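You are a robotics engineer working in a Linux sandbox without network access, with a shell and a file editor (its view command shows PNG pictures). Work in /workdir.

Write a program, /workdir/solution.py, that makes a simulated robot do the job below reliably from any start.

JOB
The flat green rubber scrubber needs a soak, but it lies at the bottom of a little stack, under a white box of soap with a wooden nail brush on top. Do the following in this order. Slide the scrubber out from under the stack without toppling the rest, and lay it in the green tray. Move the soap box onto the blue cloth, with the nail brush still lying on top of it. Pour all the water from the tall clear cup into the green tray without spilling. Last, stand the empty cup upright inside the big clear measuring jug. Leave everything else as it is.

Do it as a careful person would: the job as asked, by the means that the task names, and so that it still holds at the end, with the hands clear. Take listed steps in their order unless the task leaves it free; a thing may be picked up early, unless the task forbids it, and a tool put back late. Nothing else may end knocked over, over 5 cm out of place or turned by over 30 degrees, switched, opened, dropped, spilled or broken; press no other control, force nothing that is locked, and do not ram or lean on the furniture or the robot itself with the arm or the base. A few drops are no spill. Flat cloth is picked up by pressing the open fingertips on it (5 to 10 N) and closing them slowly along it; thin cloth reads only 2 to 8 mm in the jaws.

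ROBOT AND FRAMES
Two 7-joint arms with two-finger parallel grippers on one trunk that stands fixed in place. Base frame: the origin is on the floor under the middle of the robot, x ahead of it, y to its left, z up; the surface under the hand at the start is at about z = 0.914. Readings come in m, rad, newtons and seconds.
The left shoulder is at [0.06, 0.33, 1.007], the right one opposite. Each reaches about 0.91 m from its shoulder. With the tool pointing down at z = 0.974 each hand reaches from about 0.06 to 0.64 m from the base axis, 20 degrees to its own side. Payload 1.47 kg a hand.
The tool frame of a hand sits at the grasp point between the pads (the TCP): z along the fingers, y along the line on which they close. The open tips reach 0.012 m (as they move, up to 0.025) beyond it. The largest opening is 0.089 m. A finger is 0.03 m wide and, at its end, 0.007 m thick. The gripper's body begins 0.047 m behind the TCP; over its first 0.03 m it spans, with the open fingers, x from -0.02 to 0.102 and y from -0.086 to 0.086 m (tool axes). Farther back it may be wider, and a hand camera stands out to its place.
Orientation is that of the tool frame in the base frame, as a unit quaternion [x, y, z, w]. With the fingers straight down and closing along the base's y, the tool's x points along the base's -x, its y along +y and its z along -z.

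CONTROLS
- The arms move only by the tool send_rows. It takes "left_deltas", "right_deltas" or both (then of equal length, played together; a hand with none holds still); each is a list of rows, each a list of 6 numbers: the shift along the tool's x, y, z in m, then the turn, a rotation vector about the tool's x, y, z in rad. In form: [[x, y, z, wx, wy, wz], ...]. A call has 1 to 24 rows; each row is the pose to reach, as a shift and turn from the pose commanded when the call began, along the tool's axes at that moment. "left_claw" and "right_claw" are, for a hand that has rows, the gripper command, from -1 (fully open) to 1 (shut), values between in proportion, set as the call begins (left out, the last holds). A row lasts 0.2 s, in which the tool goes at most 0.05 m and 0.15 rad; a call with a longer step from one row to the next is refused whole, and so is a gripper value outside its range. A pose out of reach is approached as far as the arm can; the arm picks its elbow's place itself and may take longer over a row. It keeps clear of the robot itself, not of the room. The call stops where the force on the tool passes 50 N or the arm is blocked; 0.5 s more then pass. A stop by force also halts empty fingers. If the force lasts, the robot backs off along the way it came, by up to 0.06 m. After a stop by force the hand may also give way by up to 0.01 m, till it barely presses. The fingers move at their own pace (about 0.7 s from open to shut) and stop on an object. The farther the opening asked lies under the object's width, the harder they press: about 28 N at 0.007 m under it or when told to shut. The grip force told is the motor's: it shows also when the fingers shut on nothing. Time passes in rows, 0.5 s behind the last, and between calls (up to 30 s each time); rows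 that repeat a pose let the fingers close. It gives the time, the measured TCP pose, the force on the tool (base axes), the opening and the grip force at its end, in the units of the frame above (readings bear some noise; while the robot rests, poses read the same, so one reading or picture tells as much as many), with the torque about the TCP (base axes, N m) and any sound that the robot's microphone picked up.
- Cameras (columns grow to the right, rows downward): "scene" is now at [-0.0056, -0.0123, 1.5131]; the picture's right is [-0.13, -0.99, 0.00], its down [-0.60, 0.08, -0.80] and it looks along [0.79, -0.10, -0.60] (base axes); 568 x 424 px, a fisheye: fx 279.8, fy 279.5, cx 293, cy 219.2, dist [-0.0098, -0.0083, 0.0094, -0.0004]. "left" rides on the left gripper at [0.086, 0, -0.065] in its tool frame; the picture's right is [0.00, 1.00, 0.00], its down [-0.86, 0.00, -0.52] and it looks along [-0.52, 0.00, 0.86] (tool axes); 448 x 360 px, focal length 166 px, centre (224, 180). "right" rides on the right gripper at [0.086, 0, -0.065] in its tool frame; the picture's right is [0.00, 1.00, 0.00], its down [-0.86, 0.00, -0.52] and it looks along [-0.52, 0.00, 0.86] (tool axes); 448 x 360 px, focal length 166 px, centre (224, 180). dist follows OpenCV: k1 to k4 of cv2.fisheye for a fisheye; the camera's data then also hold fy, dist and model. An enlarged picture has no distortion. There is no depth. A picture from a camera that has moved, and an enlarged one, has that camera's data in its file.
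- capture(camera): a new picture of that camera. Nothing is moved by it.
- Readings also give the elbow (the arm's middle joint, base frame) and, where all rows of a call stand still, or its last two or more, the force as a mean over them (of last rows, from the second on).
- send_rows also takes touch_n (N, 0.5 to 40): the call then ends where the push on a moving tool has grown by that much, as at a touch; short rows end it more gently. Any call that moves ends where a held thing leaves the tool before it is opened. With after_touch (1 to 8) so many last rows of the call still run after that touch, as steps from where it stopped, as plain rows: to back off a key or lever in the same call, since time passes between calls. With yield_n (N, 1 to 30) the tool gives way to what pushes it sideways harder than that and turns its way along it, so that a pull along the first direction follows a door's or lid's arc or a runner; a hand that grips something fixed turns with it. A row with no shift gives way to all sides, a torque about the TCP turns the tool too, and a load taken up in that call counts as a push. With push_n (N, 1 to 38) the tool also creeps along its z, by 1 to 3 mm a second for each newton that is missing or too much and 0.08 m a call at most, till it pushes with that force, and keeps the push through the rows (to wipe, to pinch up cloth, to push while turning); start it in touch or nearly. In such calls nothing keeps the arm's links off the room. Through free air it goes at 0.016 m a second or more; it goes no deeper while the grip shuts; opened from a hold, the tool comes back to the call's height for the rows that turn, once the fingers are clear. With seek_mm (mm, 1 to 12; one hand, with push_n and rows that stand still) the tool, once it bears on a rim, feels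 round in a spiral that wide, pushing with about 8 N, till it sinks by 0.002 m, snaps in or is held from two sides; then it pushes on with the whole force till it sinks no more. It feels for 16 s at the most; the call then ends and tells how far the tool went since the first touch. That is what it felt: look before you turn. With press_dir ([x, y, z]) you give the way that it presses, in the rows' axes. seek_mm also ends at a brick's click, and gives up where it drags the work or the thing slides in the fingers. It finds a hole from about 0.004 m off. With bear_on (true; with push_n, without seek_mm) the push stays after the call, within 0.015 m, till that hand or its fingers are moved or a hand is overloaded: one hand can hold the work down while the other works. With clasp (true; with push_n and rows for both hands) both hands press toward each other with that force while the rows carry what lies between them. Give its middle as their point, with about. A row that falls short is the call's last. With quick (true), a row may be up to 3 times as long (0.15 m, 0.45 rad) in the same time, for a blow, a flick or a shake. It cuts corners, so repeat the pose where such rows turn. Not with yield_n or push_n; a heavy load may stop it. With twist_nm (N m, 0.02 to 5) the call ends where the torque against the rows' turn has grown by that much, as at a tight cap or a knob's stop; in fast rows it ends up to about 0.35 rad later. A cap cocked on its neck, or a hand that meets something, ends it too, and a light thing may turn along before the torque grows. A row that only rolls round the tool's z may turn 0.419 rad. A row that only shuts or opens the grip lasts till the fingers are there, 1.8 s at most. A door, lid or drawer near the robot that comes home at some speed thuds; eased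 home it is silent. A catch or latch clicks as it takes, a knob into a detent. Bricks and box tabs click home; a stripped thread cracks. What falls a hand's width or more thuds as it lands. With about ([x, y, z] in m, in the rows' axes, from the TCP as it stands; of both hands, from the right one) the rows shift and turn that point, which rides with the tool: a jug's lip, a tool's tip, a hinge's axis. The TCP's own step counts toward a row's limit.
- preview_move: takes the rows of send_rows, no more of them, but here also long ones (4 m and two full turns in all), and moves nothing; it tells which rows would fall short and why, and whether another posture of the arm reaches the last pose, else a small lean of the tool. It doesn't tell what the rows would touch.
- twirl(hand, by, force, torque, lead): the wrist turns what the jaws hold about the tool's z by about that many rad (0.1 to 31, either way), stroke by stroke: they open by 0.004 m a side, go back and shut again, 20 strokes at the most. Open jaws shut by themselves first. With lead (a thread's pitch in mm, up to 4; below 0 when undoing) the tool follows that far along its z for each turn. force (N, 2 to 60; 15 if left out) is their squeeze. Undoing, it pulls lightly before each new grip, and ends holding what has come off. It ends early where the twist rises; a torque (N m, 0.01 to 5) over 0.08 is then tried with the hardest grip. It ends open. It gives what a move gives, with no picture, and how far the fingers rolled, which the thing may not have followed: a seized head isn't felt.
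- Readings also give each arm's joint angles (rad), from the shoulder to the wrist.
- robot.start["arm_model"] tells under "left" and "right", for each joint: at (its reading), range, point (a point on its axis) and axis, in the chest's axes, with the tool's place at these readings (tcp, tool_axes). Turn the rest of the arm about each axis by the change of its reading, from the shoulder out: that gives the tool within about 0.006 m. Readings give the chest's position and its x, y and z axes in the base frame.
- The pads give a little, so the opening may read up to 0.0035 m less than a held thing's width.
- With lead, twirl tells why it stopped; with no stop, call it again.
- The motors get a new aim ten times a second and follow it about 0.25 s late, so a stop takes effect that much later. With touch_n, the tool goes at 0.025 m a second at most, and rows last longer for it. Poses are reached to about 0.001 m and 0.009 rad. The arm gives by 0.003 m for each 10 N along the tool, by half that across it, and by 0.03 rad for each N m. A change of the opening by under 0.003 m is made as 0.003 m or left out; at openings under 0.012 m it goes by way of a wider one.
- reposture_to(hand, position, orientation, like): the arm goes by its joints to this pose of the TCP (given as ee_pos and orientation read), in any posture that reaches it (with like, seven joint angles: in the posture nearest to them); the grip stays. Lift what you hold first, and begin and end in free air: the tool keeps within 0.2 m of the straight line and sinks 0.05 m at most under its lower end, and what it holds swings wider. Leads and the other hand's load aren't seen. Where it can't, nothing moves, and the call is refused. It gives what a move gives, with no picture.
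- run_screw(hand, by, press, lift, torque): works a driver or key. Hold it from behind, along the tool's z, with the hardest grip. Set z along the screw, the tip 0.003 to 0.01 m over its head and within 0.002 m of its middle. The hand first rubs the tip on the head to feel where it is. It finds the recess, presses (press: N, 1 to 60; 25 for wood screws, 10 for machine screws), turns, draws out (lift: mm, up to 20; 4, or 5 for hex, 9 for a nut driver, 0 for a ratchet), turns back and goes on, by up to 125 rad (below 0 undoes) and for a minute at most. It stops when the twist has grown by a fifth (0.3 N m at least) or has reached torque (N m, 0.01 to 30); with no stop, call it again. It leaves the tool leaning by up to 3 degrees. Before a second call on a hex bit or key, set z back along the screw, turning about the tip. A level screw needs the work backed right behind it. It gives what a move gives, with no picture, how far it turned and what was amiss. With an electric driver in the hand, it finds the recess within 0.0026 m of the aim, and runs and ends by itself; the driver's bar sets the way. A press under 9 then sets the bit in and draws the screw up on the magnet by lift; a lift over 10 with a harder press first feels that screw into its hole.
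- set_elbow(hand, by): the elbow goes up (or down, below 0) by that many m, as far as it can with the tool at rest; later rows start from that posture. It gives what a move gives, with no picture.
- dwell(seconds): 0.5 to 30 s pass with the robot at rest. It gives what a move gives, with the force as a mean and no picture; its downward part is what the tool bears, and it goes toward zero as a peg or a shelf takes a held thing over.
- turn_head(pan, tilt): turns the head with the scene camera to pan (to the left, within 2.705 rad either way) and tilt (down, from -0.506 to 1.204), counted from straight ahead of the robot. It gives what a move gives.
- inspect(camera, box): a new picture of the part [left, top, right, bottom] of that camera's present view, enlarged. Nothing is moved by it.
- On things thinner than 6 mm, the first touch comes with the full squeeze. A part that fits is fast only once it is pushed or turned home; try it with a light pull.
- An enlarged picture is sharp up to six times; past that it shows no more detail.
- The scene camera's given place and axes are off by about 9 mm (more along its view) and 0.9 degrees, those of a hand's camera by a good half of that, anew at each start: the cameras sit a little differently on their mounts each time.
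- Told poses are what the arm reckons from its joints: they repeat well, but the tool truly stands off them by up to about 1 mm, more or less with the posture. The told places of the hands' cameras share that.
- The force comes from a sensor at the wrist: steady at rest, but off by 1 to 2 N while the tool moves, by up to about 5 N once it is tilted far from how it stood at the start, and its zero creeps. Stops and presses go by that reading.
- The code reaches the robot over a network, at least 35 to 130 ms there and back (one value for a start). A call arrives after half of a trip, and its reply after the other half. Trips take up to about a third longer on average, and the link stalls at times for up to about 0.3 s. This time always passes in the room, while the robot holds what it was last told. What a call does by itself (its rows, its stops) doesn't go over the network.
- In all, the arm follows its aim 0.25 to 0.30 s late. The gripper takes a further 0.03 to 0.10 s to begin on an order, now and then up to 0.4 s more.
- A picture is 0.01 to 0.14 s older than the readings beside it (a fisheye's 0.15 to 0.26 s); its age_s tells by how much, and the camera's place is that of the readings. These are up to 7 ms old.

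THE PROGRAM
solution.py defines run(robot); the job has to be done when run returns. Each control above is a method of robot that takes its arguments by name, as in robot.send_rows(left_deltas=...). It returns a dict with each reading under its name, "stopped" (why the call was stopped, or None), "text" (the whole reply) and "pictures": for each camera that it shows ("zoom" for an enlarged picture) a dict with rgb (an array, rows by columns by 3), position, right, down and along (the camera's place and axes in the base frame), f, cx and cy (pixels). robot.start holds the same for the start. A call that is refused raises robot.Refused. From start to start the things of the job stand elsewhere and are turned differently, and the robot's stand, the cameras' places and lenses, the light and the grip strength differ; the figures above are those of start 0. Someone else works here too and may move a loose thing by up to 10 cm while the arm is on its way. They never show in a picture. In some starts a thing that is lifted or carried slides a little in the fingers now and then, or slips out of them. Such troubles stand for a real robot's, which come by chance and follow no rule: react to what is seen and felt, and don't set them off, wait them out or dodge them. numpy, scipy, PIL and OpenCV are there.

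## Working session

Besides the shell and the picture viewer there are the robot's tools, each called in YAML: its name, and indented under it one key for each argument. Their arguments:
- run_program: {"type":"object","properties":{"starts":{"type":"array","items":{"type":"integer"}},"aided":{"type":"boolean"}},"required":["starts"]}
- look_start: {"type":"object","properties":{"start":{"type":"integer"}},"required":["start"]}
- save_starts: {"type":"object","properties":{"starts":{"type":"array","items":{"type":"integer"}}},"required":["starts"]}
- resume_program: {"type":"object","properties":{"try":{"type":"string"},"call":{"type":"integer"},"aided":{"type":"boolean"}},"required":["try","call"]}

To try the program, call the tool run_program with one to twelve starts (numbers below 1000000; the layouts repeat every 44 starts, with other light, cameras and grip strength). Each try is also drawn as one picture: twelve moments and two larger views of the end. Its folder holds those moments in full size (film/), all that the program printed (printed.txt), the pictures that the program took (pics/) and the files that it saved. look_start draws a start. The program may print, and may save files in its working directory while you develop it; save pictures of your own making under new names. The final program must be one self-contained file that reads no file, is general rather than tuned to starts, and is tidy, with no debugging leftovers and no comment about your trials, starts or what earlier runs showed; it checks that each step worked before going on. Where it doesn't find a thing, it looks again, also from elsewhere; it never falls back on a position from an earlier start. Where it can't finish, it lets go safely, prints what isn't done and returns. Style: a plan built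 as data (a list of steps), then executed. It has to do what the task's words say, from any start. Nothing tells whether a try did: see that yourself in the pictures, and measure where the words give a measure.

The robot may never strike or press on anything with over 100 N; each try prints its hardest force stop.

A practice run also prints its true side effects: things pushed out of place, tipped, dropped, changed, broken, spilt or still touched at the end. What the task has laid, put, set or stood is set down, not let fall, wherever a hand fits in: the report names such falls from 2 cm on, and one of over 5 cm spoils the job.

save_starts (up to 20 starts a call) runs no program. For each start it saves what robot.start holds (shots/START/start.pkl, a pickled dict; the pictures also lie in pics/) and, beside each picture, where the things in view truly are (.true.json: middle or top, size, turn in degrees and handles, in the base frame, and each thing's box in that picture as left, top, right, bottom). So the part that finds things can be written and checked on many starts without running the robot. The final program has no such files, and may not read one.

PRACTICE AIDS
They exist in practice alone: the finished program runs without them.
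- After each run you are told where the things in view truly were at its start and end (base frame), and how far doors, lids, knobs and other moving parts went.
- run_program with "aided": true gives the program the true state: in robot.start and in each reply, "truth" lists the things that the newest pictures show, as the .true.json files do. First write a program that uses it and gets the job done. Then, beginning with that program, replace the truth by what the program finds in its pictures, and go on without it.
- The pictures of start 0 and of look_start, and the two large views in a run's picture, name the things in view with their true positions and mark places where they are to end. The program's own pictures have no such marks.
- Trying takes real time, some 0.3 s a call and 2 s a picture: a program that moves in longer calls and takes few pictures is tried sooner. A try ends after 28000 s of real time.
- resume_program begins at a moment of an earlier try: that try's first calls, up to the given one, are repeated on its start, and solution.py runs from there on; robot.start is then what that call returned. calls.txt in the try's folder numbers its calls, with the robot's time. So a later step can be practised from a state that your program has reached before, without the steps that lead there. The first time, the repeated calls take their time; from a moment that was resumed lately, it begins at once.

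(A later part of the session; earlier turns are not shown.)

run_program:
  starts: [26,27,28,29,30,31,32,33,34,35]

```text
start 26: the program ran to its end; ended at 485 s after 273 calls; force stops 0; side effects: none; picture: runs/037_start26/film.png
truly, at the start (base frame, m): silicone scrubber middle [0.5, -0.199, 0.921], turned -90.0 degrees; peg tray top [0.401, -0.034, 0.918], turned 5.0 degrees; soap box middle [0.509, -0.205, 0.944], turned -90.0 degrees; face cloth middle [0.731, 0.028, 0.917], its own corners [[0.596, 0.166, 0.918], [0.593, -0.096, 0.917], [0.858, -0.104, 0.916], [0.862, 0.159, 0.919]], 100% lying open; tall plastic cup middle [0.413, 0.425, 0.987], turned -144.0 degrees; peg tray middle [0.401, -0.034, 0.934], turned 5.0 degrees; jug top [0.425, -0.527, 0.918], turned -154.0 degrees; nail brush middle [0.509, -0.205, 0.978], turned -90.0 degrees; sink stopper middle [0.62, 0.23, 0.928], turned -90.0 degrees; measuring jug middle [0.412, -0.534, 0.986], turned -154.0 degrees
truly, at the end (base frame, m): silicone scrubber middle [0.405, -0.036, 0.925], turned -91.0 degrees; peg tray top [0.401, -0.034, 0.918], turned 5.0 degrees; soap box middle [0.685, 0.027, 0.936], turned -137.0 degrees; face cloth middle [0.731, 0.028, 0.917], its own corners [[0.596, 0.166, 0.918], [0.593, -0.096, 0.917], [0.858, -0.104, 0.916], [0.862, 0.159, 0.919]], 100% lying open; tall plastic cup middle [0.426, -0.529, 0.991], turned 179.0 degrees; peg tray middle [0.401, -0.034, 0.934], turned 5.0 degrees; jug top [0.425, -0.528, 0.918], turned -154.0 degrees; measuring jug middle [0.412, -0.534, 0.986], turned -154.0 degrees; worn sponge middle [0.624, -0.555, 0.925]; striped sport socks middle [0.65, -0.32, 0.941]; sponge middle [0.66, 0.35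, 0.93]; sink stopper middle [0.62, 0.23, 0.928], turned -90.0 degrees; striped sport socks middle [0.66, -0.2, 0.941]; powder scoop middle [0.77, -0.5, 0.935], turned -10.0 degrees; scrubbing brush middle [0.79, 0.333, 0.956], turned -82.0 degrees
truly, parts that move: tumble dryer water tank slides from 0 (shut) to 200 (open) mm: 0 at the start, 0 to 0 on the way, 0 at the end; top drawer slides from 0 (shut) to 420 (open) mm: 0 at the start, 0 to 0 on the way, 0 at the end; kitchen scale tare button slides from 0 (shut) to 2 (open) mm: -0 at the start, -0 to -0 on the way, -0 at the end; tumble dryer program dial turns from 0 (shut) to 315 (open) degrees: 0 at the start, 0 to 0 on the way, 0 at the end; tumble dryer start button slides from 0 (shut) to 2 (open) mm: -0 at the start, -0 to -0 on the way, -0 at the end; tumble dryer power button slides from 0 (shut) to 2 (open) mm: -0 at the start, -0 to -0 on the way, -0 at the end; spray bottle trigger turns from 0 (shut) to 20 (open) degrees: -0 at the start, -0 to -0 on the way, -0 at the end
The job is done.

start 27: the program ran to its end; ended at 561 s after 329 calls; force stops 0; side effects: none; picture: runs/037_start27/film.png
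truly, at the start (base frame, m): silicone scrubber middle [0.5, -0.099, 0.921], turned -90.0 degrees; peg tray top [0.419, 0.17, 0.918], turned 142.0 degrees; soap box middle [0.509, -0.105, 0.944], turned -90.0 degrees; face cloth middle [0.732, 0.128, 0.917], its own corners [[0.596, 0.266, 0.918], [0.593, 0.003, 0.917], [0.858, -0.004, 0.916], [0.862, 0.258, 0.919]], 100% lying open; tall plastic cup middle [0.391, 0.54, 0.987], turned -98.0 degrees; peg tray middle [0.419, 0.17, 0.934], turned 142.0 degrees; jug top [0.419, -0.283, 0.918], turned 35.0 degrees; nail brush middle [0.509, -0.105, 0.978], turned -90.0 degrees; measuring jug middle [0.431, -0.275, 0.986], turned 35.0 degrees
truly, at the end (base frame, m): silicone scrubber middle [0.418, 0.171, 0.925], turned -94.0 degrees; peg tray top [0.419, 0.17, 0.918], turned 142.0 degrees; soap box middle [0.735, 0.126, 0.936], turned -45.0 degrees; face cloth middle [0.732, 0.128, 0.917], its own corners [[0.596, 0.266, 0.918], [0.593, 0.003, 0.917], [0.858, -0.004, 0.916], [0.862, 0.258, 0.919]], 100% lying open; tall plastic cup middle [0.419, -0.282, 0.991], turned -130.0 degrees; peg tray middle [0.419, 0.17, 0.934], turned 142.0 degrees; jug top [0.419, -0.283, 0.918], turned 35.0 degrees; measuring jug middle [0.431, -0.275, 0.986], turned 35.0 degrees; worn sponge middle [0.624, -0.455, 0.925]; sponge middle [0.66, 0.45, 0.93]; sink stopper middle [0.62, 0.33, 0.928], turned -90.0 degrees; striped sport socks middle [0.65, -0.22, 0.941]; powder scoop middle [0.77, -0.4, 0.935], turned -10.0 degrees; scrubbing brush middle [0.79, 0.433, 0.956], turned -82.0 degrees; tumble dryer program dial middle [0.386, 0.407, 0.776], turned to 0.0 degrees (shut 0.0, open 315.0)
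truly, parts that move: tumble dryer program dial turns from 0 (shut) to 315 (open) degrees: 0 at the start, 0 to 0 on the way, 0 at the end; top drawer slides from 0 (shut) to 420 (open) mm: 0 at the start, 0 to 0 on the way, 0 at the end; kitchen scale tare button slides from 0 (shut) to 2 (open) mm: -0 at the start, -0 to -0 on the way, -0 at the end; tumble dryer start button slides from 0 (shut) to 2 (open) mm: -0 at the start, -0 to -0 on the way, -0 at the end; tumble dryer power button slides from 0 (shut) to 2 (open) mm: -0 at the start, -0 to -0 on the way, -0 at the end; spray bottle trigger turns from 0 (shut) to 20 (open) degrees: -0 at the start, -0 to -0 on the way, -0 at the end; tumble dryer water tank slides from 0 (shut) to 200 (open) mm: 0 at the start, 0 to 0 on the way, 0 at the end; washer start button slides from 0 (shut) to 3 (open) mm: -0 at the start, -0 to -0 on the way, -0 at the end
lay the scrubber in the tray: stopped in row 7 (right hand): the held thing left the tool; the commanded pose is now the measured one
The job is done.

start 28: the program ran to its end; ended at 1042 s after 537 calls; force stops 0; side effects: rinse cup tipped; picture: runs/037_start28/film.png
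truly, at the start (base frame, m): silicone scrubber middle [0.45, -0.149, 0.921], turned -90.0 degrees; peg tray top [0.427, 0.066, 0.918], turned 102.0 degrees; soap box middle [0.459, -0.155, 0.944], turned -90.0 degrees; face cloth middle [0.681, 0.078, 0.917], its own corners [[0.546, 0.216, 0.918], [0.543, -0.046, 0.917], [0.808, -0.054, 0.916], [0.812, 0.209, 0.919]], 100% lying open; tall plastic cup middle [0.431, 0.504, 0.987], turned 145.0 degrees; peg tray middle [0.427, 0.066, 0.934], turned 102.0 degrees; jug top [0.382, -0.526, 0.918], turned 28.0 degrees; nail brush middle [0.459, -0.155, 0.978], turned -90.0 degrees
truly, at the end (base frame, m): silicone scrubber middle [0.426, 0.067, 0.925], turned -90.0 degrees; peg tray top [0.427, 0.066, 0.918], turned 102.0 degrees; soap box middle [0.683, 0.077, 0.936], turned -40.0 degrees; face cloth middle [0.681, 0.078, 0.917], its own corners [[0.546, 0.216, 0.918], [0.543, -0.046, 0.917], [0.808, -0.054, 0.916], [0.812, 0.209, 0.919]], 100% lying open; peg tray middle [0.427, 0.066, 0.934], turned 102.0 degrees; jug top [0.382, -0.526, 0.918], turned 28.0 degrees; measuring jug middle [0.395, -0.519, 0.986], turned 28.0 degrees; worn sponge middle [0.574, -0.505, 0.925]; sponge middle [0.61, 0.4, 0.93]; striped sport socks middle [0.601, -0.27, 0.941]; sink stopper middle [0.57, 0.28, 0.928], turned -90.0 degrees; powder scoop middle [0.72, -0.45, 0.935], turned -10.0 degrees; scrubbing brush middle [0.74, 0.383, 0.956], turned -82.0 degrees; striped sport socks middle [0.61, -0.15, 0.941]
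truly, parts that move: kitchen scale tare button slides from 0 (shut) to 2 (open) mm: -0 at the start, -0 to -0 on the way, -0 at the end; top drawer slides from 0 (shut) to 420 (open) mm: 0 at the start, 0 to 0 on the way, 0 at the end; spray bottle trigger turns from 0 (shut) to 20 (open) degrees: -0 at the start, -0 to -0 on the way, -0 at the end; tumble dryer water tank slides from 0 (shut) to 200 (open) mm: 0 at the start, 0 to 0 on the way, 0 at the end; tumble dryer program dial turns from 0 (shut) to 315 (open) degrees: 0 at the start, 0 to 0 on the way, 0 at the end; washer start button slides from 0 (shut) to 3 (open) mm: -0 at the start, -0 to -0 on the way, -0 at the end
stand the cup in the jug: stopped in row 11 (right hand): the held thing left the tool; the commanded pose is now the measured one
stand the cup in the jug: the cup is not to be seen
stand the cup in the jug: the cup is not to be seen
stand the cup in the jug: the cup is not to be seen
stand the cup in the jug: the cup is not to be seen
stand the cup in the jug: the cup is not to be seen
stand the cup in the jug: the cup is not to be seen
stand the cup in the jug: the cup is not to be seen
stand the cup in the jug: the cup is not to be seen
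stand the cup in the jug: the cup is not to be seen
Not done: stand the cup in the jug; see that the scrubber and the box have stayed in place

start 29: the program ran to its end; ended at 497 s after 286 calls; force stops 0; side effects: none; picture: runs/037_start29/film.png
truly, at the start (base frame, m): silicone scrubber middle [0.5, -0.199, 0.921], turned -90.0 degrees; peg tray top [0.449, 0.021, 0.918], turned -65.0 degrees; soap box middle [0.509, -0.205, 0.944], turned -90.0 degrees; face cloth middle [0.731, 0.028, 0.917], its own corners [[0.596, 0.166, 0.918], [0.593, -0.097, 0.917], [0.858, -0.104, 0.916], [0.862, 0.158, 0.919]], 100% lying open; tall plastic cup middle [0.536, 0.331, 0.987], turned -80.0 degrees; peg tray middle [0.449, 0.021, 0.934], turned -65.0 degrees; jug top [0.495, -0.43, 0.918], turned 50.0 degrees; nail brush middle [0.509, -0.205, 0.978], turned -90.0 degrees; sink stopper middle [0.62, 0.23, 0.928], turned -90.0 degrees
truly, at the end (base frame, m): silicone scrubber middle [0.448, 0.022, 0.925], turned -89.0 degrees; peg tray top [0.449, 0.021, 0.918], turned -65.0 degrees; soap box middle [0.683, 0.027, 0.936], turned -137.0 degrees; face cloth middle [0.731, 0.028, 0.917], its own corners [[0.596, 0.166, 0.918], [0.593, -0.097, 0.917], [0.858, -0.104, 0.916], [0.862, 0.158, 0.919]], 100% lying open; tall plastic cup middle [0.498, -0.431, 0.991], turned -108.0 degrees; peg tray middle [0.449, 0.021, 0.934], turned -65.0 degrees; jug top [0.495, -0.43, 0.918], turned 50.0 degrees; measuring jug middle [0.504, -0.419, 0.986], turned 50.0 degrees; worn sponge middle [0.624, -0.555, 0.925]; striped sport socks middle [0.65, -0.32, 0.941]; sponge middle [0.66, 0.35, 0.93]; sink stopper middle [0.62, 0.23, 0.928], turned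 -90.0 degrees; striped sport socks middle [0.66, -0.2, 0.941]; powder scoop middle [0.77, -0.5, 0.935], turned -10.0 degrees; scrubbing brush middle [0.79, 0.333, 0.956], turned -82.0 degrees
truly, parts that move: tumble dryer water tank slides from 0 (shut) to 200 (open) mm: 0 at the start, 0 to 0 on the way, 0 at the end; top drawer slides from 0 (shut) to 420 (open) mm: 0 at the start, 0 to 0 on the way, 0 at the end; kitchen scale tare button slides from 0 (shut) to 2 (open) mm: -0 at the start, -0 to -0 on the way, -0 at the end; tumble dryer program dial turns from 0 (shut) to 315 (open) degrees: 0 at the start, 0 to 0 on the way, 0 at the end; tumble dryer start button slides from 0 (shut) to 2 (open) mm: -0 at the start, -0 to -0 on the way, -0 at the end; tumble dryer power button slides from 0 (shut) to 2 (open) mm: -0 at the start, -0 to -0 on the way, -0 at the end; spray bottle trigger turns from 0 (shut) to 20 (open) degrees: -0 at the start, -0 to -0 on the way, -0 at the end
The job is done.

start 30: the program ran to its end; ended at 668 s after 434 calls; force stops 0; side effects: none; picture: runs/037_start30/film.png
truly, at the start (base frame, m): silicone scrubber middle [0.5, -0.199, 0.921], turned -90.0 degrees; peg tray top [0.441, 0.054, 0.918], turned 24.0 degrees; soap box middle [0.509, -0.205, 0.944], turned -90.0 degrees; face cloth middle [0.731, 0.028, 0.917], its own corners [[0.596, 0.166, 0.918], [0.593, -0.096, 0.917], [0.858, -0.104, 0.916], [0.862, 0.159, 0.919]], 100% lying open; tall plastic cup middle [0.468, 0.237, 0.987], turned -45.0 degrees; peg tray middle [0.441, 0.054, 0.934], turned 24.0 degrees; jug top [0.447, -0.344, 0.918], turned 0.0 degrees; nail brush middle [0.509, -0.205, 0.978], turned -90.0 degrees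; measuring jug middle [0.462, -0.344, 0.986], turned 0.0 degrees; sink stopper middle [0.62, 0.23, 0.928], turned -90.0 degrees; striped sport socks middle [0.66, -0.2, 0.941]; striped sport socks middle [0.65, -0.32, 0.941]
truly, at the end (base frame, m): silicone scrubber middle [0.501, -0.201, 0.921], turned -89.0 degrees; peg tray top [0.441, 0.054, 0.918], turned 24.0 degrees; soap box middle [0.511, -0.208, 0.944], turned -92.0 degrees; face cloth middle [0.731, 0.028, 0.917], its own corners [[0.596, 0.166, 0.918], [0.593, -0.096, 0.917], [0.858, -0.104, 0.916], [0.862, 0.159, 0.919]], 100% lying open; tall plastic cup middle [0.468, 0.237, 0.987], turned -45.0 degrees; peg tray middle [0.441, 0.054, 0.934], turned 24.0 degrees; jug top [0.447, -0.344, 0.918], turned 0.0 degrees; measuring jug middle [0.462, -0.344, 0.986], turned 0.0 degrees; nail brush middle [0.511, -0.207, 0.978], turned -92.0 degrees; worn sponge middle [0.624, -0.555, 0.925]; striped sport socks middle [0.65, -0.32, 0.941]; sponge middle [0.66, 0.35, 0.93]; sink stopper middle [0.62, 0.23, 0.928], turned -90.0 degrees; striped sport socks middle [0.66, -0.2, 0.941]; powder scoop middle [0.77, -0.5, 0.935], turned -10.0 degrees; scrubbing brush middle [0.79, 0.333, 0.956], turned -82.0 degrees
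truly, parts that move: tumble dryer water tank slides from 0 (shut) to 200 (open) mm: 0 at the start, 0 to 0 on the way, 0 at the end; top drawer slides from 0 (shut) to 420 (open) mm: 0 at the start, 0 to 0 on the way, 0 at the end; kitchen scale tare button slides from 0 (shut) to 2 (open) mm: -0 at the start, -0 to -0 on the way, -0 at the end
slide the scrubber out from under the stack: no clear way for the right hand
slide the scrubber out from under the stack: no clear way for the right hand
slide the scrubber out from under the stack: no clear way for the right hand
slide the scrubber out from under the stack: no clear way for the right hand
slide the scrubber out from under the stack: no clear way for the right hand
slide the scrubber out from under the stack: no clear way for the right hand
slide the scrubber out from under the stack: no clear way for the right hand
slide the scrubber out from under the stack: no clear way for the right hand
slide the scrubber out from under the stack: no clear way for the right hand
slide the scrubber out from under the stack: no clear way for the right hand
Not done: slide the scrubber out from under the stack; lay the scrubber in the tray; move the soap box with the brush onto the cloth; pour the water into the tray; stand the cup in the jug; see that the scrubber and the box have stayed in place

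start 31: the program ran to its end; ended at 476 s after 272 calls; force stops 0; side effects: none; picture: runs/037_start31/film.png
truly, at the start (base frame, m): silicone scrubber middle [0.5, -0.149, 0.921], turned -90.0 degrees; peg tray top [0.46, 0.069, 0.918], turned -35.0 degrees; soap box middle [0.509, -0.155, 0.944], turned -90.0 degrees; face cloth middle [0.731, 0.078, 0.917], its own corners [[0.596, 0.216, 0.918], [0.593, -0.046, 0.917], [0.858, -0.054, 0.916], [0.862, 0.209, 0.919]], 100% lying open; tall plastic cup middle [0.378, 0.374, 0.987], turned -171.0 degrees; peg tray middle [0.46, 0.069, 0.934], turned -35.0 degrees; jug top [0.436, -0.452, 0.918], turned -65.0 degrees; nail brush middle [0.509, -0.155, 0.978], turned -90.0 degrees; measuring jug middle [0.442, -0.465, 0.986], turned -65.0 degrees; striped sport socks middle [0.65, -0.27, 0.941]; striped sport socks middle [0.66, -0.15, 0.941]
truly, at the end (base frame, m): silicone scrubber middle [0.46, 0.069, 0.925], turned -92.0 degrees; peg tray top [0.46, 0.069, 0.918], turned -35.0 degrees; soap box middle [0.735, 0.077, 0.936], turned -9.0 degrees; face cloth middle [0.732, 0.078, 0.917], its own corners [[0.596, 0.216, 0.918], [0.593, -0.046, 0.917], [0.858, -0.054, 0.916], [0.862, 0.209, 0.919]], 100% lying open; tall plastic cup middle [0.435, -0.45, 0.991], turned -163.0 degrees; peg tray middle [0.46, 0.069, 0.934], turned -35.0 degrees; jug top [0.436, -0.452, 0.918], turned -65.0 degrees; measuring jug middle [0.442, -0.465, 0.986], turned -65.0 degrees; worn sponge middle [0.624, -0.505, 0.925]; sponge middle [0.66, 0.4, 0.93]; sink stopper middle [0.62, 0.28, 0.928], turned -90.0 degrees; striped sport socks middle [0.65, -0.27, 0.941]; powder scoop middle [0.77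, -0.45, 0.935], turned -10.0 degrees; scrubbing brush middle [0.79, 0.383, 0.956], turned -82.0 degrees
truly, parts that move: tumble dryer program dial turns from 0 (shut) to 315 (open) degrees: 0 at the start, 0 to 0 on the way, 0 at the end; tumble dryer water tank slides from 0 (shut) to 200 (open) mm: 0 at the start, 0 to 0 on the way, 0 at the end; top drawer slides from 0 (shut) to 420 (open) mm: 0 at the start, 0 to 0 on the way, 0 at the end; kitchen scale tare button slides from 0 (shut) to 2 (open) mm: -0 at the start, -0 to -0 on the way, -0 at the end; tumble dryer start button slides from 0 (shut) to 2 (open) mm: -0 at the start, -0 to -0 on the way, -0 at the end; tumble dryer power button slides from 0 (shut) to 2 (open) mm: -0 at the start, -0 to -0 on the way, -0 at the end; spray bottle trigger turns from 0 (shut) to 20 (open) degrees: -0 at the start, -0 to -0 on the way, -0 at the end
The job is done.

start 32: the program ran to its end; ended at 484 s after 274 calls; force stops 0; side effects: none; picture: runs/037_start32/film.png
truly, at the start (base frame, m): silicone scrubber middle [0.5, -0.199, 0.921], turned -90.0 degrees; peg tray top [0.426, 0.08, 0.918], turned 34.0 degrees; soap box middle [0.509, -0.205, 0.944], turned -90.0 degrees; face cloth middle [0.731, 0.028, 0.917], its own corners [[0.596, 0.166, 0.918], [0.593, -0.097, 0.917], [0.858, -0.104, 0.916], [0.862, 0.158, 0.919]], 100% lying open; tall plastic cup middle [0.445, 0.403, 0.987], turned -145.0 degrees; peg tray middle [0.426, 0.08, 0.934], turned 34.0 degrees; jug top [0.443, -0.399, 0.918], turned 111.0 degrees; nail brush middle [0.509, -0.205, 0.978], turned -90.0 degrees; sink stopper middle [0.62, 0.23, 0.928], turned -90.0 degrees; measuring jug middle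 [0.438, -0.385, 0.986], turned 111.0 degrees
truly, at the end (base frame, m): silicone scrubber middle [0.425, 0.08, 0.925], turned -90.0 degrees; peg tray top [0.426, 0.08, 0.918], turned 34.0 degrees; soap box middle [0.681, 0.027, 0.936], turned 10.0 degrees; face cloth middle [0.731, 0.028, 0.917], its own corners [[0.596, 0.166, 0.918], [0.593, -0.097, 0.917], [0.858, -0.104, 0.916], [0.862, 0.158, 0.919]], 100% lying open; tall plastic cup middle [0.445, -0.401, 0.991], turned -167.0 degrees; peg tray middle [0.426, 0.08, 0.934], turned 34.0 degrees; jug top [0.443, -0.399, 0.918], turned 111.0 degrees; measuring jug middle [0.438, -0.385, 0.986], turned 111.0 degrees; worn sponge middle [0.624, -0.555, 0.925]; striped sport socks middle [0.65, -0.32, 0.941]; sponge middle [0.66, 0.35, 0.93]; sink stopper middle [0.62, 0.23, 0.928], turned -90.0 degrees; striped sport socks middle [0.66, -0.2, 0.941]; powder scoop middle [0.77, -0.5, 0.935], turned -10.0 degrees; scrubbing brush middle [0.79, 0.333, 0.956], turned -82.0 degrees
truly, parts that move: tumble dryer water tank slides from 0 (shut) to 200 (open) mm: 0 at the start, 0 to 0 on the way, 0 at the end; top drawer slides from 0 (shut) to 420 (open) mm: 0 at the start, 0 to 0 on the way, 0 at the end; kitchen scale tare button slides from 0 (shut) to 2 (open) mm: -0 at the start, -0 to -0 on the way, -0 at the end; tumble dryer program dial turns from 0 (shut) to 315 (open) degrees: 0 at the start, 0 to 0 on the way, 0 at the end; tumble dryer start button slides from 0 (shut) to 2 (open) mm: -0 at the start, -0 to -0 on the way, -0 at the end; tumble dryer power button slides from 0 (shut) to 2 (open) mm: -0 at the start, -0 to -0 on the way, -0 at the end; spray bottle trigger turns from 0 (shut) to 20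 (open) degrees: -0 at the start, -0 to -0 on the way, -0 at the end
The job is done.

start 33: the program ran to its end; ended at 486 s after 272 calls; force stops 0; side effects: none; picture: runs/037_start33/film.png
truly, at the start (base frame, m): silicone scrubber middle [0.5, -0.099, 0.921], turned -90.0 degrees; peg tray top [0.445, 0.075, 0.918], turned 84.0 degrees; soap box middle [0.509, -0.105, 0.944], turned -90.0 degrees; face cloth middle [0.731, 0.128, 0.917], its own corners [[0.596, 0.266, 0.918], [0.593, 0.004, 0.917], [0.858, -0.004, 0.916], [0.862, 0.259, 0.919]], 100% lying open; tall plastic cup middle [0.363, 0.361, 0.987], turned -31.0 degrees; peg tray middle [0.445, 0.075, 0.934], turned 84.0 degrees; jug top [0.38, -0.448, 0.918], turned 65.0 degrees; measuring jug middle [0.386, -0.435, 0.986], turned 65.0 degrees; nail brush middle [0.509, -0.105, 0.978], turned -90.0 degrees
truly, at the end (base frame, m): silicone scrubber middle [0.444, 0.08, 0.925], turned -91.0 degrees; peg tray top [0.44, 0.082, 0.918], turned 83.0 degrees; soap box middle [0.709, 0.126, 0.936], turned -27.0 degrees; face cloth middle [0.731, 0.128, 0.917], its own corners [[0.596, 0.266, 0.918], [0.593, 0.004, 0.917], [0.858, -0.004, 0.916], [0.862, 0.259, 0.919]], 100% lying open; tall plastic cup middle [0.38, -0.45, 0.991], turned -59.0 degrees; peg tray middle [0.44, 0.082, 0.934], turned 83.0 degrees; jug top [0.38, -0.448, 0.918], turned 65.0 degrees; measuring jug middle [0.386, -0.435, 0.986], turned 65.0 degrees; worn sponge middle [0.624, -0.455, 0.925]; sponge middle [0.66, 0.45, 0.93]; sink stopper middle [0.62, 0.33, 0.928], turned -90.0 degrees; striped sport socks middle [0.65, -0.22, 0.941]; powder scoop middle [0.77, -0.4, 0.935], turned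 -10.0 degrees; scrubbing brush middle [0.79, 0.433, 0.956], turned -82.0 degrees; tumble dryer program dial middle [0.386, 0.407, 0.776], turned to 0.0 degrees (shut 0.0, open 315.0)
truly, parts that move: tumble dryer program dial turns from 0 (shut) to 315 (open) degrees: 0 at the start, 0 to 0 on the way, 0 at the end; top drawer slides from 0 (shut) to 420 (open) mm: 0 at the start, 0 to 0 on the way, 0 at the end; kitchen scale tare button slides from 0 (shut) to 2 (open) mm: -0 at the start, -0 to -0 on the way, -0 at the end; tumble dryer start button slides from 0 (shut) to 2 (open) mm: -0 at the start, -0 to -0 on the way, -0 at the end; tumble dryer power button slides from 0 (shut) to 2 (open) mm: -0 at the start, -0 to -0 on the way, -0 at the end; spray bottle trigger turns from 0 (shut) to 20 (open) degrees: -0 at the start, -0 to -0 on the way, -0 at the end; tumble dryer water tank slides from 0 (shut) to 200 (open) mm: 0 at the start, 0 to 0 on the way, 0 at the end
The job is done.

start 34: the program ran to its end; ended at 476 s after 277 calls; force stops 0; side effects: none; picture: runs/037_start34/film.png
truly, at the start (base frame, m): silicone scrubber middle [0.45, -0.149, 0.921], turned -90.0 degrees; peg tray top [0.387, 0.114, 0.918], turned -124.0 degrees; soap box middle [0.459, -0.155, 0.944], turned -90.0 degrees; face cloth middle [0.681, 0.078, 0.917], its own corners [[0.546, 0.216, 0.918], [0.543, -0.047, 0.917], [0.808, -0.054, 0.916], [0.812, 0.209, 0.919]], 100% lying open; tall plastic cup middle [0.485, 0.393, 0.987], turned 12.0 degrees; peg tray middle [0.387, 0.114, 0.934], turned -124.0 degrees; jug top [0.473, -0.338, 0.918], turned 101.0 degrees; nail brush middle [0.459, -0.155, 0.978], turned -90.0 degrees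; measuring jug middle [0.47, -0.324, 0.986], turned 101.0 degrees; striped sport socks middle [0.61, -0.15, 0.941]; striped sport socks middle [0.6, -0.27, 0.941]
truly, at the end (base frame, m): silicone scrubber middle [0.387, 0.115, 0.925], turned -89.0 degrees; peg tray top [0.387, 0.114, 0.918], turned -124.0 degrees; soap box middle [0.658, 0.077, 0.936], turned -99.0 degrees; face cloth middle [0.682, 0.078, 0.917], its own corners [[0.546, 0.216, 0.918], [0.543, -0.047, 0.917], [0.808, -0.054, 0.916], [0.812, 0.209, 0.919]], 100% lying open; tall plastic cup middle [0.472, -0.337, 0.991], turned -26.0 degrees; peg tray middle [0.387, 0.114, 0.934], turned -124.0 degrees; jug top [0.473, -0.338, 0.918], turned 101.0 degrees; measuring jug middle [0.47, -0.324, 0.986], turned 101.0 degrees; worn sponge middle [0.574, -0.505, 0.925]; sponge middle [0.61, 0.4, 0.93]; striped sport socks middle [0.6, -0.27, 0.941]; sink stopper middle [0.57, 0.28, 0.928], turned -90.0 degrees; powder scoop middle [0.72, -0.45, 0.935], turned -10.0 degrees; scrubbing brush middle [0.74, 0.383, 0.956], turned -82.0 degrees; striped sport socks middle [0.61, -0.15, 0.941]
truly, parts that move: tumble dryer water tank slides from 0 (shut) to 200 (open) mm: 0 at the start, 0 to 0 on the way, 0 at the end; kitchen scale tare button slides from 0 (shut) to 2 (open) mm: -0 at the start, -0 to -0 on the way, -0 at the end; top drawer slides from 0 (shut) to 420 (open) mm: 0 at the start, 0 to 0 on the way, 0 at the end; tumble dryer program dial turns from 0 (shut) to 315 (open) degrees: 0 at the start, 0 to 0 on the way, 0 at the end; spray bottle trigger turns from 0 (shut) to 20 (open) degrees: -0 at the start, -0 to -0 on the way, -0 at the end
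The job is done.

start 35: the program ran to its end; ended at 788 s after 454 calls; force stops 0; side effects: none; picture: runs/037_start35/film.png
truly, at the start (base frame, m): silicone scrubber middle [0.5, -0.149, 0.921], turned -90.0 degrees; peg tray top [0.426, 0.26, 0.918], turned 129.0 degrees; soap box middle [0.509, -0.155, 0.944], turned -90.0 degrees; face cloth middle [0.731, 0.078, 0.917], its own corners [[0.596, 0.216, 0.918], [0.593, -0.046, 0.917], [0.858, -0.054, 0.916], [0.862, 0.209, 0.919]], 100% lying open; tall plastic cup middle [0.436, 0.461, 0.987], turned -138.0 degrees; peg tray middle [0.426, 0.26, 0.934], turned 129.0 degrees; jug top [0.49, -0.32, 0.918], turned -161.0 degrees; measuring jug middle [0.476, -0.325, 0.986], turned -161.0 degrees; nail brush middle [0.509, -0.155, 0.978], turned -90.0 degrees; striped sport socks middle [0.65, -0.27, 0.941]; worn sponge middle [0.624, -0.505, 0.925]; striped sport socks middle [0.66, -0.15, 0.941]
truly, at the end (base frame, m): silicone scrubber middle [0.424, 0.26, 0.925], turned -60.0 degrees; peg tray top [0.426, 0.26, 0.918], turned 129.0 degrees; soap box middle [0.727, 0.079, 0.936], turned -18.0 degrees; face cloth middle [0.731, 0.078, 0.917], its own corners [[0.596, 0.216, 0.918], [0.593, -0.046, 0.917], [0.858, -0.054, 0.916], [0.862, 0.209, 0.919]], 100% lying open; tall plastic cup middle [0.489, -0.319, 0.991], turned 154.0 degrees; peg tray middle [0.426, 0.26, 0.934], turned 129.0 degrees; jug top [0.49, -0.32, 0.918], turned -161.0 degrees; measuring jug middle [0.476, -0.324, 0.986], turned -161.0 degrees; worn sponge middle [0.624, -0.505, 0.925]; sponge middle [0.66, 0.4, 0.93]; sink stopper middle [0.62, 0.28, 0.928], turned -90.0 degrees; striped sport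 socks middle [0.65, -0.27, 0.941]; powder scoop middle [0.77, -0.45, 0.935], turned -10.0 degrees; scrubbing brush middle [0.79, 0.383, 0.956], turned -82.0 degrees
truly, parts that move: tumble dryer program dial turns from 0 (shut) to 315 (open) degrees: 0 at the start, 0 to 0 on the way, 0 at the end; tumble dryer water tank slides from 0 (shut) to 200 (open) mm: 0 at the start, 0 to 0 on the way, 0 at the end; top drawer slides from 0 (shut) to 420 (open) mm: 0 at the start, 0 to 0 on the way, 0 at the end; kitchen scale tare button slides from 0 (shut) to 2 (open) mm: -0 at the start, -0 to -0 on the way, -0 at the end; tumble dryer power button slides from 0 (shut) to 2 (open) mm: -0 at the start, -0 to -0 on the way, -0 at the end; tumble dryer start button slides from 0 (shut) to 2 (open) mm: -0 at the start, -0 to -0 on the way, -0 at the end; spray bottle trigger turns from 0 (shut) to 20 (open) degrees: -0 at the start, -0 to -0 on the way, -0 at the end; washer start button slides from 0 (shut) to 3 (open) mm: -0 at the start, -0 to -0 on the way, -0 at the end
move the soap box with the brush onto the cloth: stopped in row 7 (left hand): the held thing left the tool; the commanded pose is now the measured one
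pour the water into the tray: the tray is no longer to be seen
pour the water into the tray: the tray is no longer to be seen
The job is done.
```

View /workdir/runs/037_start28/film.png

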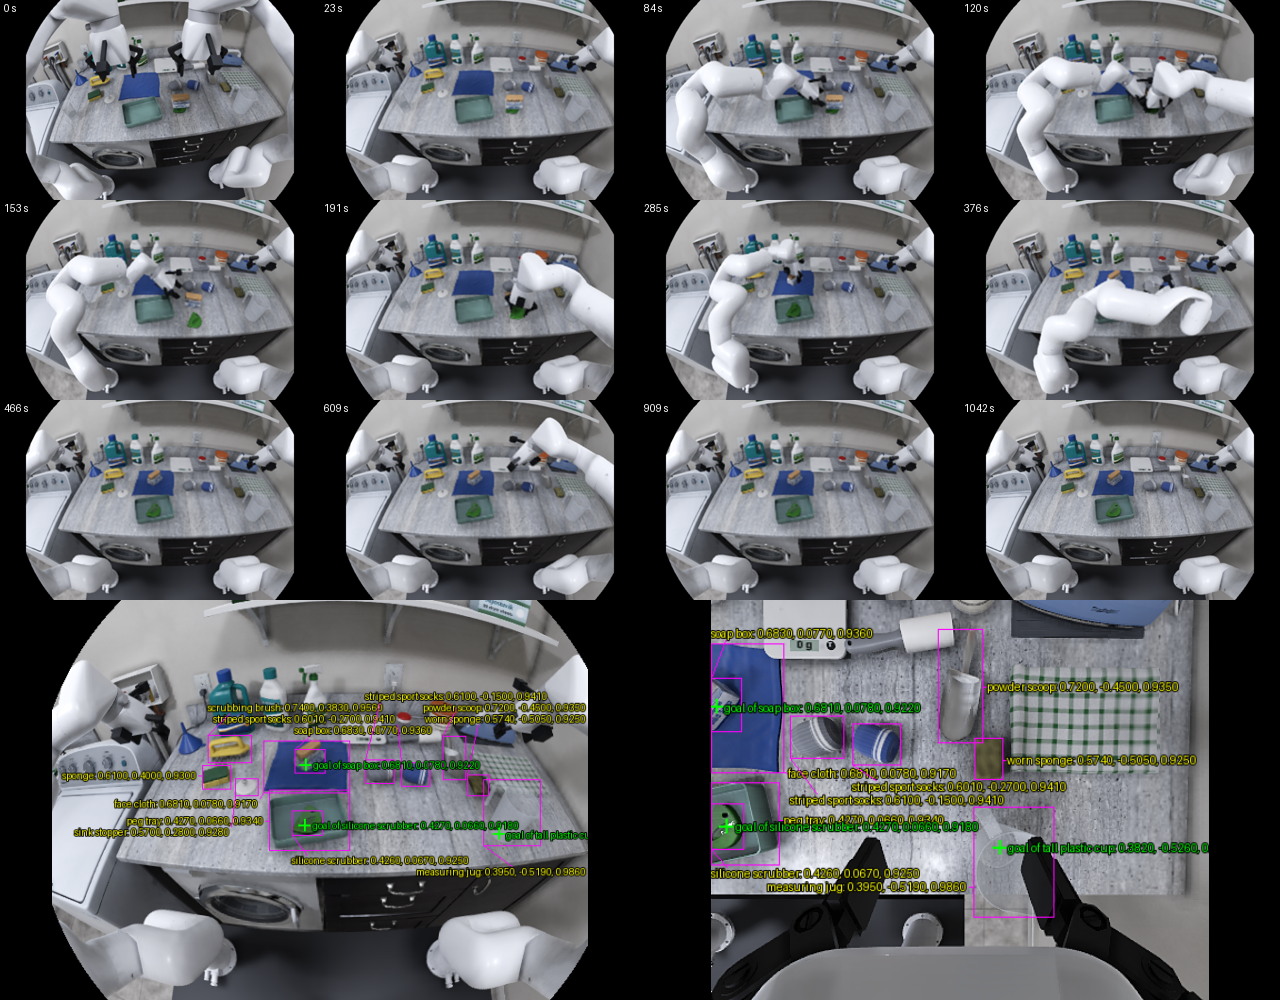

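View /workdir/runs/037_start30/film.png

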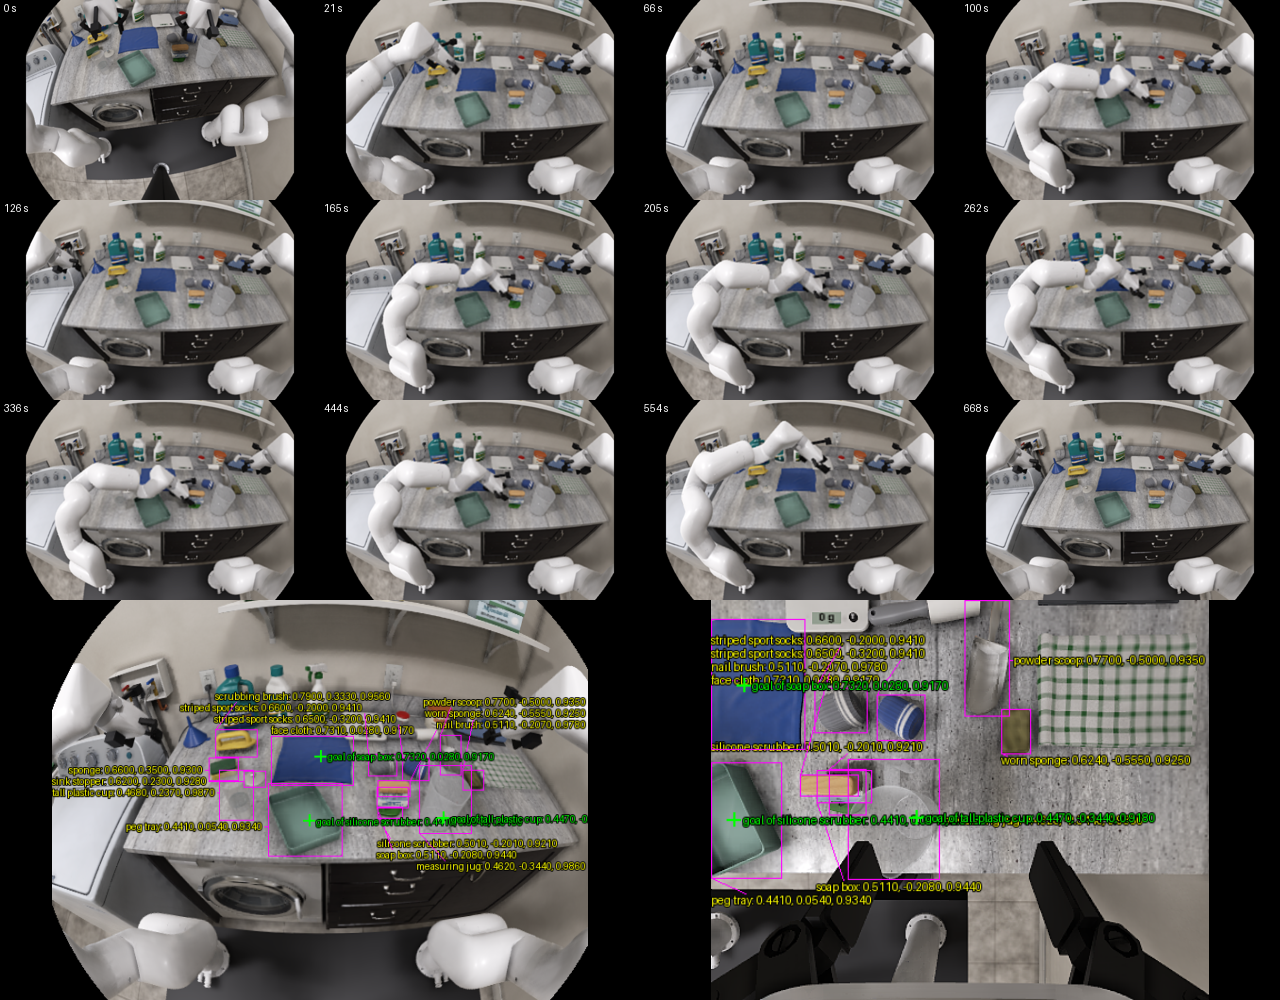

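```bash
cd /workdir && ls runs/037_start28 runs/037_start28/film && ls runs/037_start28/pics | tail -30 && sed -n 225,290p runs/037_start28/calls.txt | cut -c1-220
```

```text
runs/037_start28:
calls.txt
film
film.png
pics
printed.txt
solution.py

runs/037_start28/film:
00_0s.png
01_23s.png
02_84s.png
03_120s.png
04_153s.png
05_191s.png
06_285s.png
07_376s.png
08_466s.png
09_609s.png
10_909s.png
11_1042s.png
558_left.json
558_left.png
561_left.json
561_left.png
565_right.json
565_right.png
568_right.json
568_right.png
571_right.json
571_right.png
574_zoom.json
574_zoom.png
575_zoom.json
575_zoom.png
576_zoom.json
576_zoom.png
577_zoom.json
577_zoom.png
578_zoom.json
578_zoom.png
580_zoom.json
580_zoom.png
581_zoom.json
581_zoom.png
582_zoom.json
582_zoom.png
583_zoom.json
583_zoom.png
584_zoom.json
584_zoom.png
225 399.9 s inspect
226 410.6 s reposture_to
227 411.6 s dwell
228 411.7 s inspect
229 411.7 s inspect
230 414.9 s send_rows
231 416.0 s dwell
232 416.1 s inspect
233 416.1 s inspect
234 419.8 s send_rows
235 420.8 s dwell
236 420.9 s inspect
237 420.9 s inspect
238 424.3 s send_rows
239 425.4 s dwell
240 425.4 s inspect
241 425.5 s inspect
242 429.4 s send_rows
243 430.6 s send_rows
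244 431.6 s dwell
245 433.8 s send_rows
246 436.3 s send_rows
247 437.6 s send_rows
248 438.6 s dwell
249 441.3 s send_rows
250 442.3 s send_rows
251 443.8 s reposture_to
252 444.9 s dwell
253 445.0 s inspect
254 445.1 s inspect
255 445.2 s inspect
256 445.3 s inspect
257 451.1 s inspect
258 451.2 s inspect
259 454.0 s send_rows
260 455.1 s dwell
261 455.1 s capture
262 457.8 s send_rows
263 458.8 s dwell
264 458.9 s capture
265 461.5 s send_rows
266 462.6 s dwell
267 462.6 s capture
268 465.7 s send_rows
269 468.3 s send_rows
270 469.3 s dwell
271 469.4 s capture
272 472.0 s send_rows
273 473.1 s dwell
274 473.1 s capture
275 475.8 s send_rows
276 476.8 s dwell
277 476.9 s capture
278 479.9 s send_rows
279 481.0 s dwell
280 481.1 s inspect
281 481.1 s inspect
282 481.2 s inspect
283 481.5 s inspect
284 511.6 s inspect
285 511.8 s inspect
286 511.9 s inspect
287 512.0 s inspect
288 517.5 s inspect
289 517.6 s inspect
290 520.4 s send_rows
```

```bash
cd /workdir && ls runs/037_start28/pics/*.png | sed -n '1,400p' | awk -F/ '{print $4}' | tr '\n' ' ' | cut -c1-3000; echo; cat dev/vv.py | head -40; cat dev/offline.py
```

```text
000_left.png 000_right.png 000_scene.png 003_scene.png 009_left.png 013_left.png 016_left.png 021_right.png 025_right.png 028_right.png 032_zoom.png 033_zoom.png 034_zoom.png 035_zoom.png 036_zoom.png 038_zoom.png 039_zoom.png 040_zoom.png 044_zoom.png 045_zoom.png 049_zoom.png 050_zoom.png 054_zoom.png 055_zoom.png 058_zoom.png 059_zoom.png 064_zoom.png 065_zoom.png 071_zoom.png 072_zoom.png 076_zoom.png 077_zoom.png 080_zoom.png 081_zoom.png 085_zoom.png 086_zoom.png 110_zoom.png 111_zoom.png 112_zoom.png 114_zoom.png 117_zoom.png 118_zoom.png 122_zoom.png 123_zoom.png 126_zoom.png 127_zoom.png 131_zoom.png 132_zoom.png 140_zoom.png 141_zoom.png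 156_zoom.png 157_zoom.png 158_zoom.png 159_zoom.png 163_zoom.png 164_zoom.png 167_zoom.png 168_zoom.png 171_zoom.png 172_zoom.png 176_zoom.png 177_zoom.png 185_zoom.png 186_zoom.png 200_zoom.png 201_zoom.png 202_zoom.png 203_zoom.png 207_zoom.png 208_zoom.png 211_zoom.png 212_zoom.png 215_zoom.png 216_zoom.png 219_zoom.png 220_zoom.png 228_zoom.png 229_zoom.png 254_zoom.png 255_zoom.png 256_zoom.png 257_zoom.png 260_zoom.png 261_zoom.png 264_zoom.png 265_zoom.png 269_zoom.png 270_zoom.png 273_zoom.png 274_zoom.png 287_zoom.png 288_zoom.png 289_zoom.png 290_zoom.png 291_zoom.png 292_zoom.png 295_left.png 298_left.png 301_left.png 306_right.png 309_right.png 312_right.png 315_zoom.png 316_zoom.png 317_zoom.png 318_zoom.png 319_zoom.png 321_zoom.png 322_zoom.png 323_zoom.png 324_zoom.png 325_zoom.png 328_left.png 331_left.png 334_left.png 338_right.png 342_right.png 345_right.png 348_zoom.png 349_zoom.png 350_zoom.png 351_zoom.png 352_zoom.png 354_zoom.png 355_zoom.png 356_zoom.png 357_zoom.png 358_zoom.png 361_left.png 364_left.png 367_left.png 371_right.png 374_right.png 378_right.png 381_zoom.png 382_zoom.png 383_zoom.png 384_zoom.png 385_zoom.png 387_zoom.png 388_zoom.png 389_zoom.png 390_zoom.png 391_zoom.png 394_left.png 397_left.png 400_left.png 404_right.png 407_right.png 410_right.png 414_zoom.png 415_zoom.png 416_zoom.png 417_zoom.png 418_zoom.png 419_zoom.png 420_zoom.png 421_zoom.png 422_zoom.png 424_zoom.png 427_left.png 430_left.png 433_left.png 437_right.png 440_right.png 443_right.png 446_zoom.png 447_zoom.png 448_zoom.png 449_zoom.png 450_zoom.png 452_zoom.png 453_zoom.png 454_zoom.png 455_zoom.png 456_zoom.png 459_left.png 462_left.png 465_left.png 469_right.png 472_right.png 475_right.png 478_zoom.png 479_zoom.png 480_zoom.png 481_zoom.png 482_zoom.png 484_zoom.png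 485_zoom.png 486_zoom.png 487_zoom.png 488_zoom.png 491_left.png 494_left.png 497_left.png 501_right.png 504_right.png 507_right.png 510_zoom.png 511_zoom.png 512_zoom.png 513_zoom.png 514_zoom.png 516_zoom.png 517_zoom.png 518_zoom.png 519_zoom.png 520_zoom.png 523_left.png 526_left.png 529_left.png 533_right.png 536_right.png 539_right.png 542_zoom.png 543_zoom.png 544_zoom.png 545_zoom.png 546_zoom.png 548_zoom.png 549_zoom.png 550_zoom.png 551_zoom.png 552_zoom.png 555_left.png 558_left.png 561_left.png 565_right.png 568_r

"""vv.py out cols width run:n ..."""
import sys,pickle,cv2,numpy as np
out,cols,w=sys.argv[1],int(sys.argv[2]),int(sys.argv[3]); ims=[]
for a in sys.argv[4:]:
    run,ns=a.split(':')
    for n in ns.split(','):
        d=pickle.load(open(f'/workdir/runs/{run}/v{int(n):03}.pkl','rb')); im=cv2.imdecode(d['pic']['rgb'],1); fr=cv2.imdecode(d['free'],0)
        cv2.drawContours(im,cv2.findContours((fr<128).astype(np.uint8),cv2.RETR_LIST,cv2.CHAIN_APPROX_NONE)[0],-1,(0,0,255),1)
        h=int(w*0.85); s=min(w/im.shape[1],h/im.shape[0]); im=cv2.resize(im,None,fx=s,fy=s,interpolation=cv2.INTER_AREA); c=np.zeros((h,w,3),np.uint8); c[:im.shape[0],:im.shape[1]]=im[:h,:w]
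        cv2.putText(c,f'{run[4:]} v{n}',(3,14),0,0.5,(0,255,255),1); ims.append(c)
while len(ims)%cols: ims.append(np.zeros_like(ims[0]))
cv2.imwrite(out,np.vstack([np.hstack(ims[i:i+cols]) for i in range(0,len(ims),cols)]))
"""dry run of the plan on the arm model: python3 dev/offline.py starts..."""
import sys,json,pickle,time,glob,os
exec(''.join(open(f'/workdir/dev/{p}.py').read()+'\n\n' for p in 'p0_head p1_camera p2_find p3_arm p4_rig p5_plan p6_scene p7_job'.split()))
NAMES={'silicone scrubber':'scrubber','soap box':'box','peg tray':'tray','face cloth':'cloth','tall plastic cup':'cup','jug':'jug'}
def layout(s):
    T=[]
    for f in glob.glob(f'/workdir/shots/{s}/pics/*.true.json'): T+=json.load(open(f))['things']
    if os.path.exists(f'/workdir/runs/009_start{s}/truth.pkl'): T+=pickle.load(open(f'/workdir/runs/009_start{s}/truth.pkl','rb'))
    o={}; socks=[]
    for t in T:
        k=NAMES.get(t['name'])
        if k: o[k]=np.array([*t.get('centre',t.get('top'))[:2],0 if k in('cup','jug','cloth') else wrap(t.get('yaw',0)+90,180)])
        if 'sock' in t['name']: socks.append(t['centre'])
    return o,socks
class Fake:
    class Refused(Exception): pass
    def __init__(s,st):
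        s.arms={h:Arm(st['arm_model'][h],np.array(st['chest position'])) for h in HANDS}; s.q={h:np.array(st[h+'_joint angles']) for h in HANDS}; s.w={h:WIDEST for h in HANDS}; s.start={**st,**s.read()}; s.start['pictures']=st['pictures']; s.f=-3
    def read(s):
        r={'stopped':None}
        for h in s.q:
            p,R=s.arms[h].pose(s.q[h][None]); r.update({h+'_ee_pos':p[0],h+'_orientation':Rot.from_matrix(R[0]).as_quat(),h+'_grip_width':s.w[h],h+'_joint angles':s.q[h].copy()})
        return r
    def send_rows(s,**k):
        for h in s.q:
            if h+'_claw' in k: s.w[h]=(1-k[h+'_claw'])/2*WIDEST; s.w[h]+=0.012*(s.w[h]<0.063)
            if h+'_deltas' in k:
                p,R=s.arms[h].pose(s.q[h][None]); D=np.array(k[h+'_deltas']); assert len(D)<=24
                E=np.vstack([np.zeros(6),D]); assert np.linalg.norm(np.diff(E[:,:3],axis=0),axis=1).max()<0.05 and (Rot.from_rotvec(E[:-1,3:]).inv()*Rot.from_rotvec(E[1:,3:])).magnitude().max()<0.15
                for row in D:
                    q,e=s.arms[h].track(s.q[h][None],p+R[0]@row[:3],R@Rot.from_rotvec(row[3:]).as_matrix(),4); s.q[h]=q[0]
        return s.read()
    def reposture_to(s,hand,position,orientation,like):
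        s.q[hand]=s.arms[hand].track(np.array([like]),np.array([position]),Rot.from_quat([orientation]).as_matrix(),5)[0][0]; return s.read()
    def dwell(s,**k): return s.read()
def lower(self,hand,depth):
    pos,rot=self.aims[hand]; self.move(hand,pos-UP*(depth-SLACK),rot); return True
Rig.face_counter=lambda s:None
Rig.lower=lower
W=[3]
def weight(self,hand): W[0]-=1; return W[0]
Rig.weight=weight
def survey(self):
    o,socks=CUR
    for k,v in o.items(): self.things[k].pose=v.copy()
    self.front_edge=EDGE; plan=grid(*FLOOR_PLAN); self.clutter=Clutter(np.maximum(np.min([np.linalg.norm(plan[...,:2]-c[:2],axis=2) for c in socks+[[2,2]]],0)-0.045,0))
Scene.survey=survey
def find(self,name,views,**kw):
    if name=='cup' and self.things['jug'].level(self.things['cup'].base())<0: return False
    return True
Vessel.rim_strength=lambda *a:0; Job.cup_in_jug=lambda s:s.cup_lowered; Rig.look=lambda *a:None; Scene.find=find; Scene.overview=lambda s:[1]; Scene.sight=lambda s,h,n:0
_choose=Planner.choose
def choose(self,hand,route_for,options,bodies,swing=False,strict=True,limit=np.inf):
    t=time.time(); name=getattr(route_for,'__qualname__',None) or route_for.func.__qualname__
    try: key,q=_choose(self,hand,route_for,options,bodies,swing,strict,limit)
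    except Trouble:
        least,keys,index=self.last; print('   FAIL',hand,name,'leg',index,{k:f'{(v>0).mean():.2f}/{v.max():.3f}' for k,v in least.items() if (v<=0).any()}); raise
    least,keys,best,cost,n,qe=self.last
    wanted={"reach": 0.0015, "range": 0.3, "stretch": 0.4, "pace": 0.25,'room':.025,'other arm':.03,**{k:b.wanted for k,b in bodies.items()}}
    if VERB and (swing or VERB>1 or cost>3): print(f'   {hand:5} {name.split(".")[1][:8]:8} {json.dumps(key,default=float)} c={cost:.2f} {n}/{len(keys)} {time.time()-t:.1f}s',{k:round(float(v[best]),3) for k,v in least.items() if v[best]<wanted[k]*.8})
    return key,q
Planner.choose=choose
VERB=int(os.environ.get('V',1))
if __name__=='__main__':
    for s in map(int,sys.argv[1:]):
        CUR=layout(s); print('== start',s,{k:np.round(v,2).tolist() for k,v in CUR[0].items()})
        if len(CUR[0])<6: continue
        EDGE=CUR[0]['box'][0]-0.2
        ATTEMPTS=2; run(Fake(pickle.load(open(f'/workdir/shots/{s}/start.pkl','rb'))))
```

```bash
cd /workdir && cat > dev/mont.py <<'PY'
import sys,cv2,numpy as np,glob
out,cols,w=sys.argv[1],int(sys.argv[2]),int(sys.argv[3]); ims=[]
for a in sys.argv[4:]:
    run,ns=a.split(':')
    for n in ns.split(','):
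        f=glob.glob(f'/workdir/runs/{run}/pics/{int(n):03}_*.png')[0]; im=cv2.imread(f)
        h=int(w*0.85); s=min(w/im.shape[1],h/im.shape[0]); im=cv2.resize(im,None,fx=s,fy=s,interpolation=cv2.INTER_AREA); c=np.zeros((h,w,3),np.uint8); c[:im.shape[0],:im.shape[1]]=im[:h,:w]
        cv2.putText(c,f'{run[4:]} {n}',(3,14),0,0.5,(0,255,255),1); ims.append(c)
while len(ims)%cols: ims.append(np.zeros_like(ims[0]))
cv2.imwrite(out,np.vstack([np.hstack(ims[i:i+cols]) for i in range(0,len(ims),cols)]))
PY
python3 dev/mont.py /tmp/m.png 4 400 037_start28:256,257,260,273,287,288,289,290,295,298,301,306,309,312,317,318; cat runs/037_start28/printed.txt | head -5; ls shots | tr '\n' ' '
```

```text
stand the cup in the jug: stopped in row 11 (right hand): the held thing left the tool; the commanded pose is now the measured one
stand the cup in the jug: the cup is not to be seen
stand the cup in the jug: the cup is not to be seen
stand the cup in the jug: the cup is not to be seen
stand the cup in the jug: the cup is not to be seen
0 1 10 11 12 13 14 15 16 17 18 19 2 3 4 45 5 8 89 9 
```

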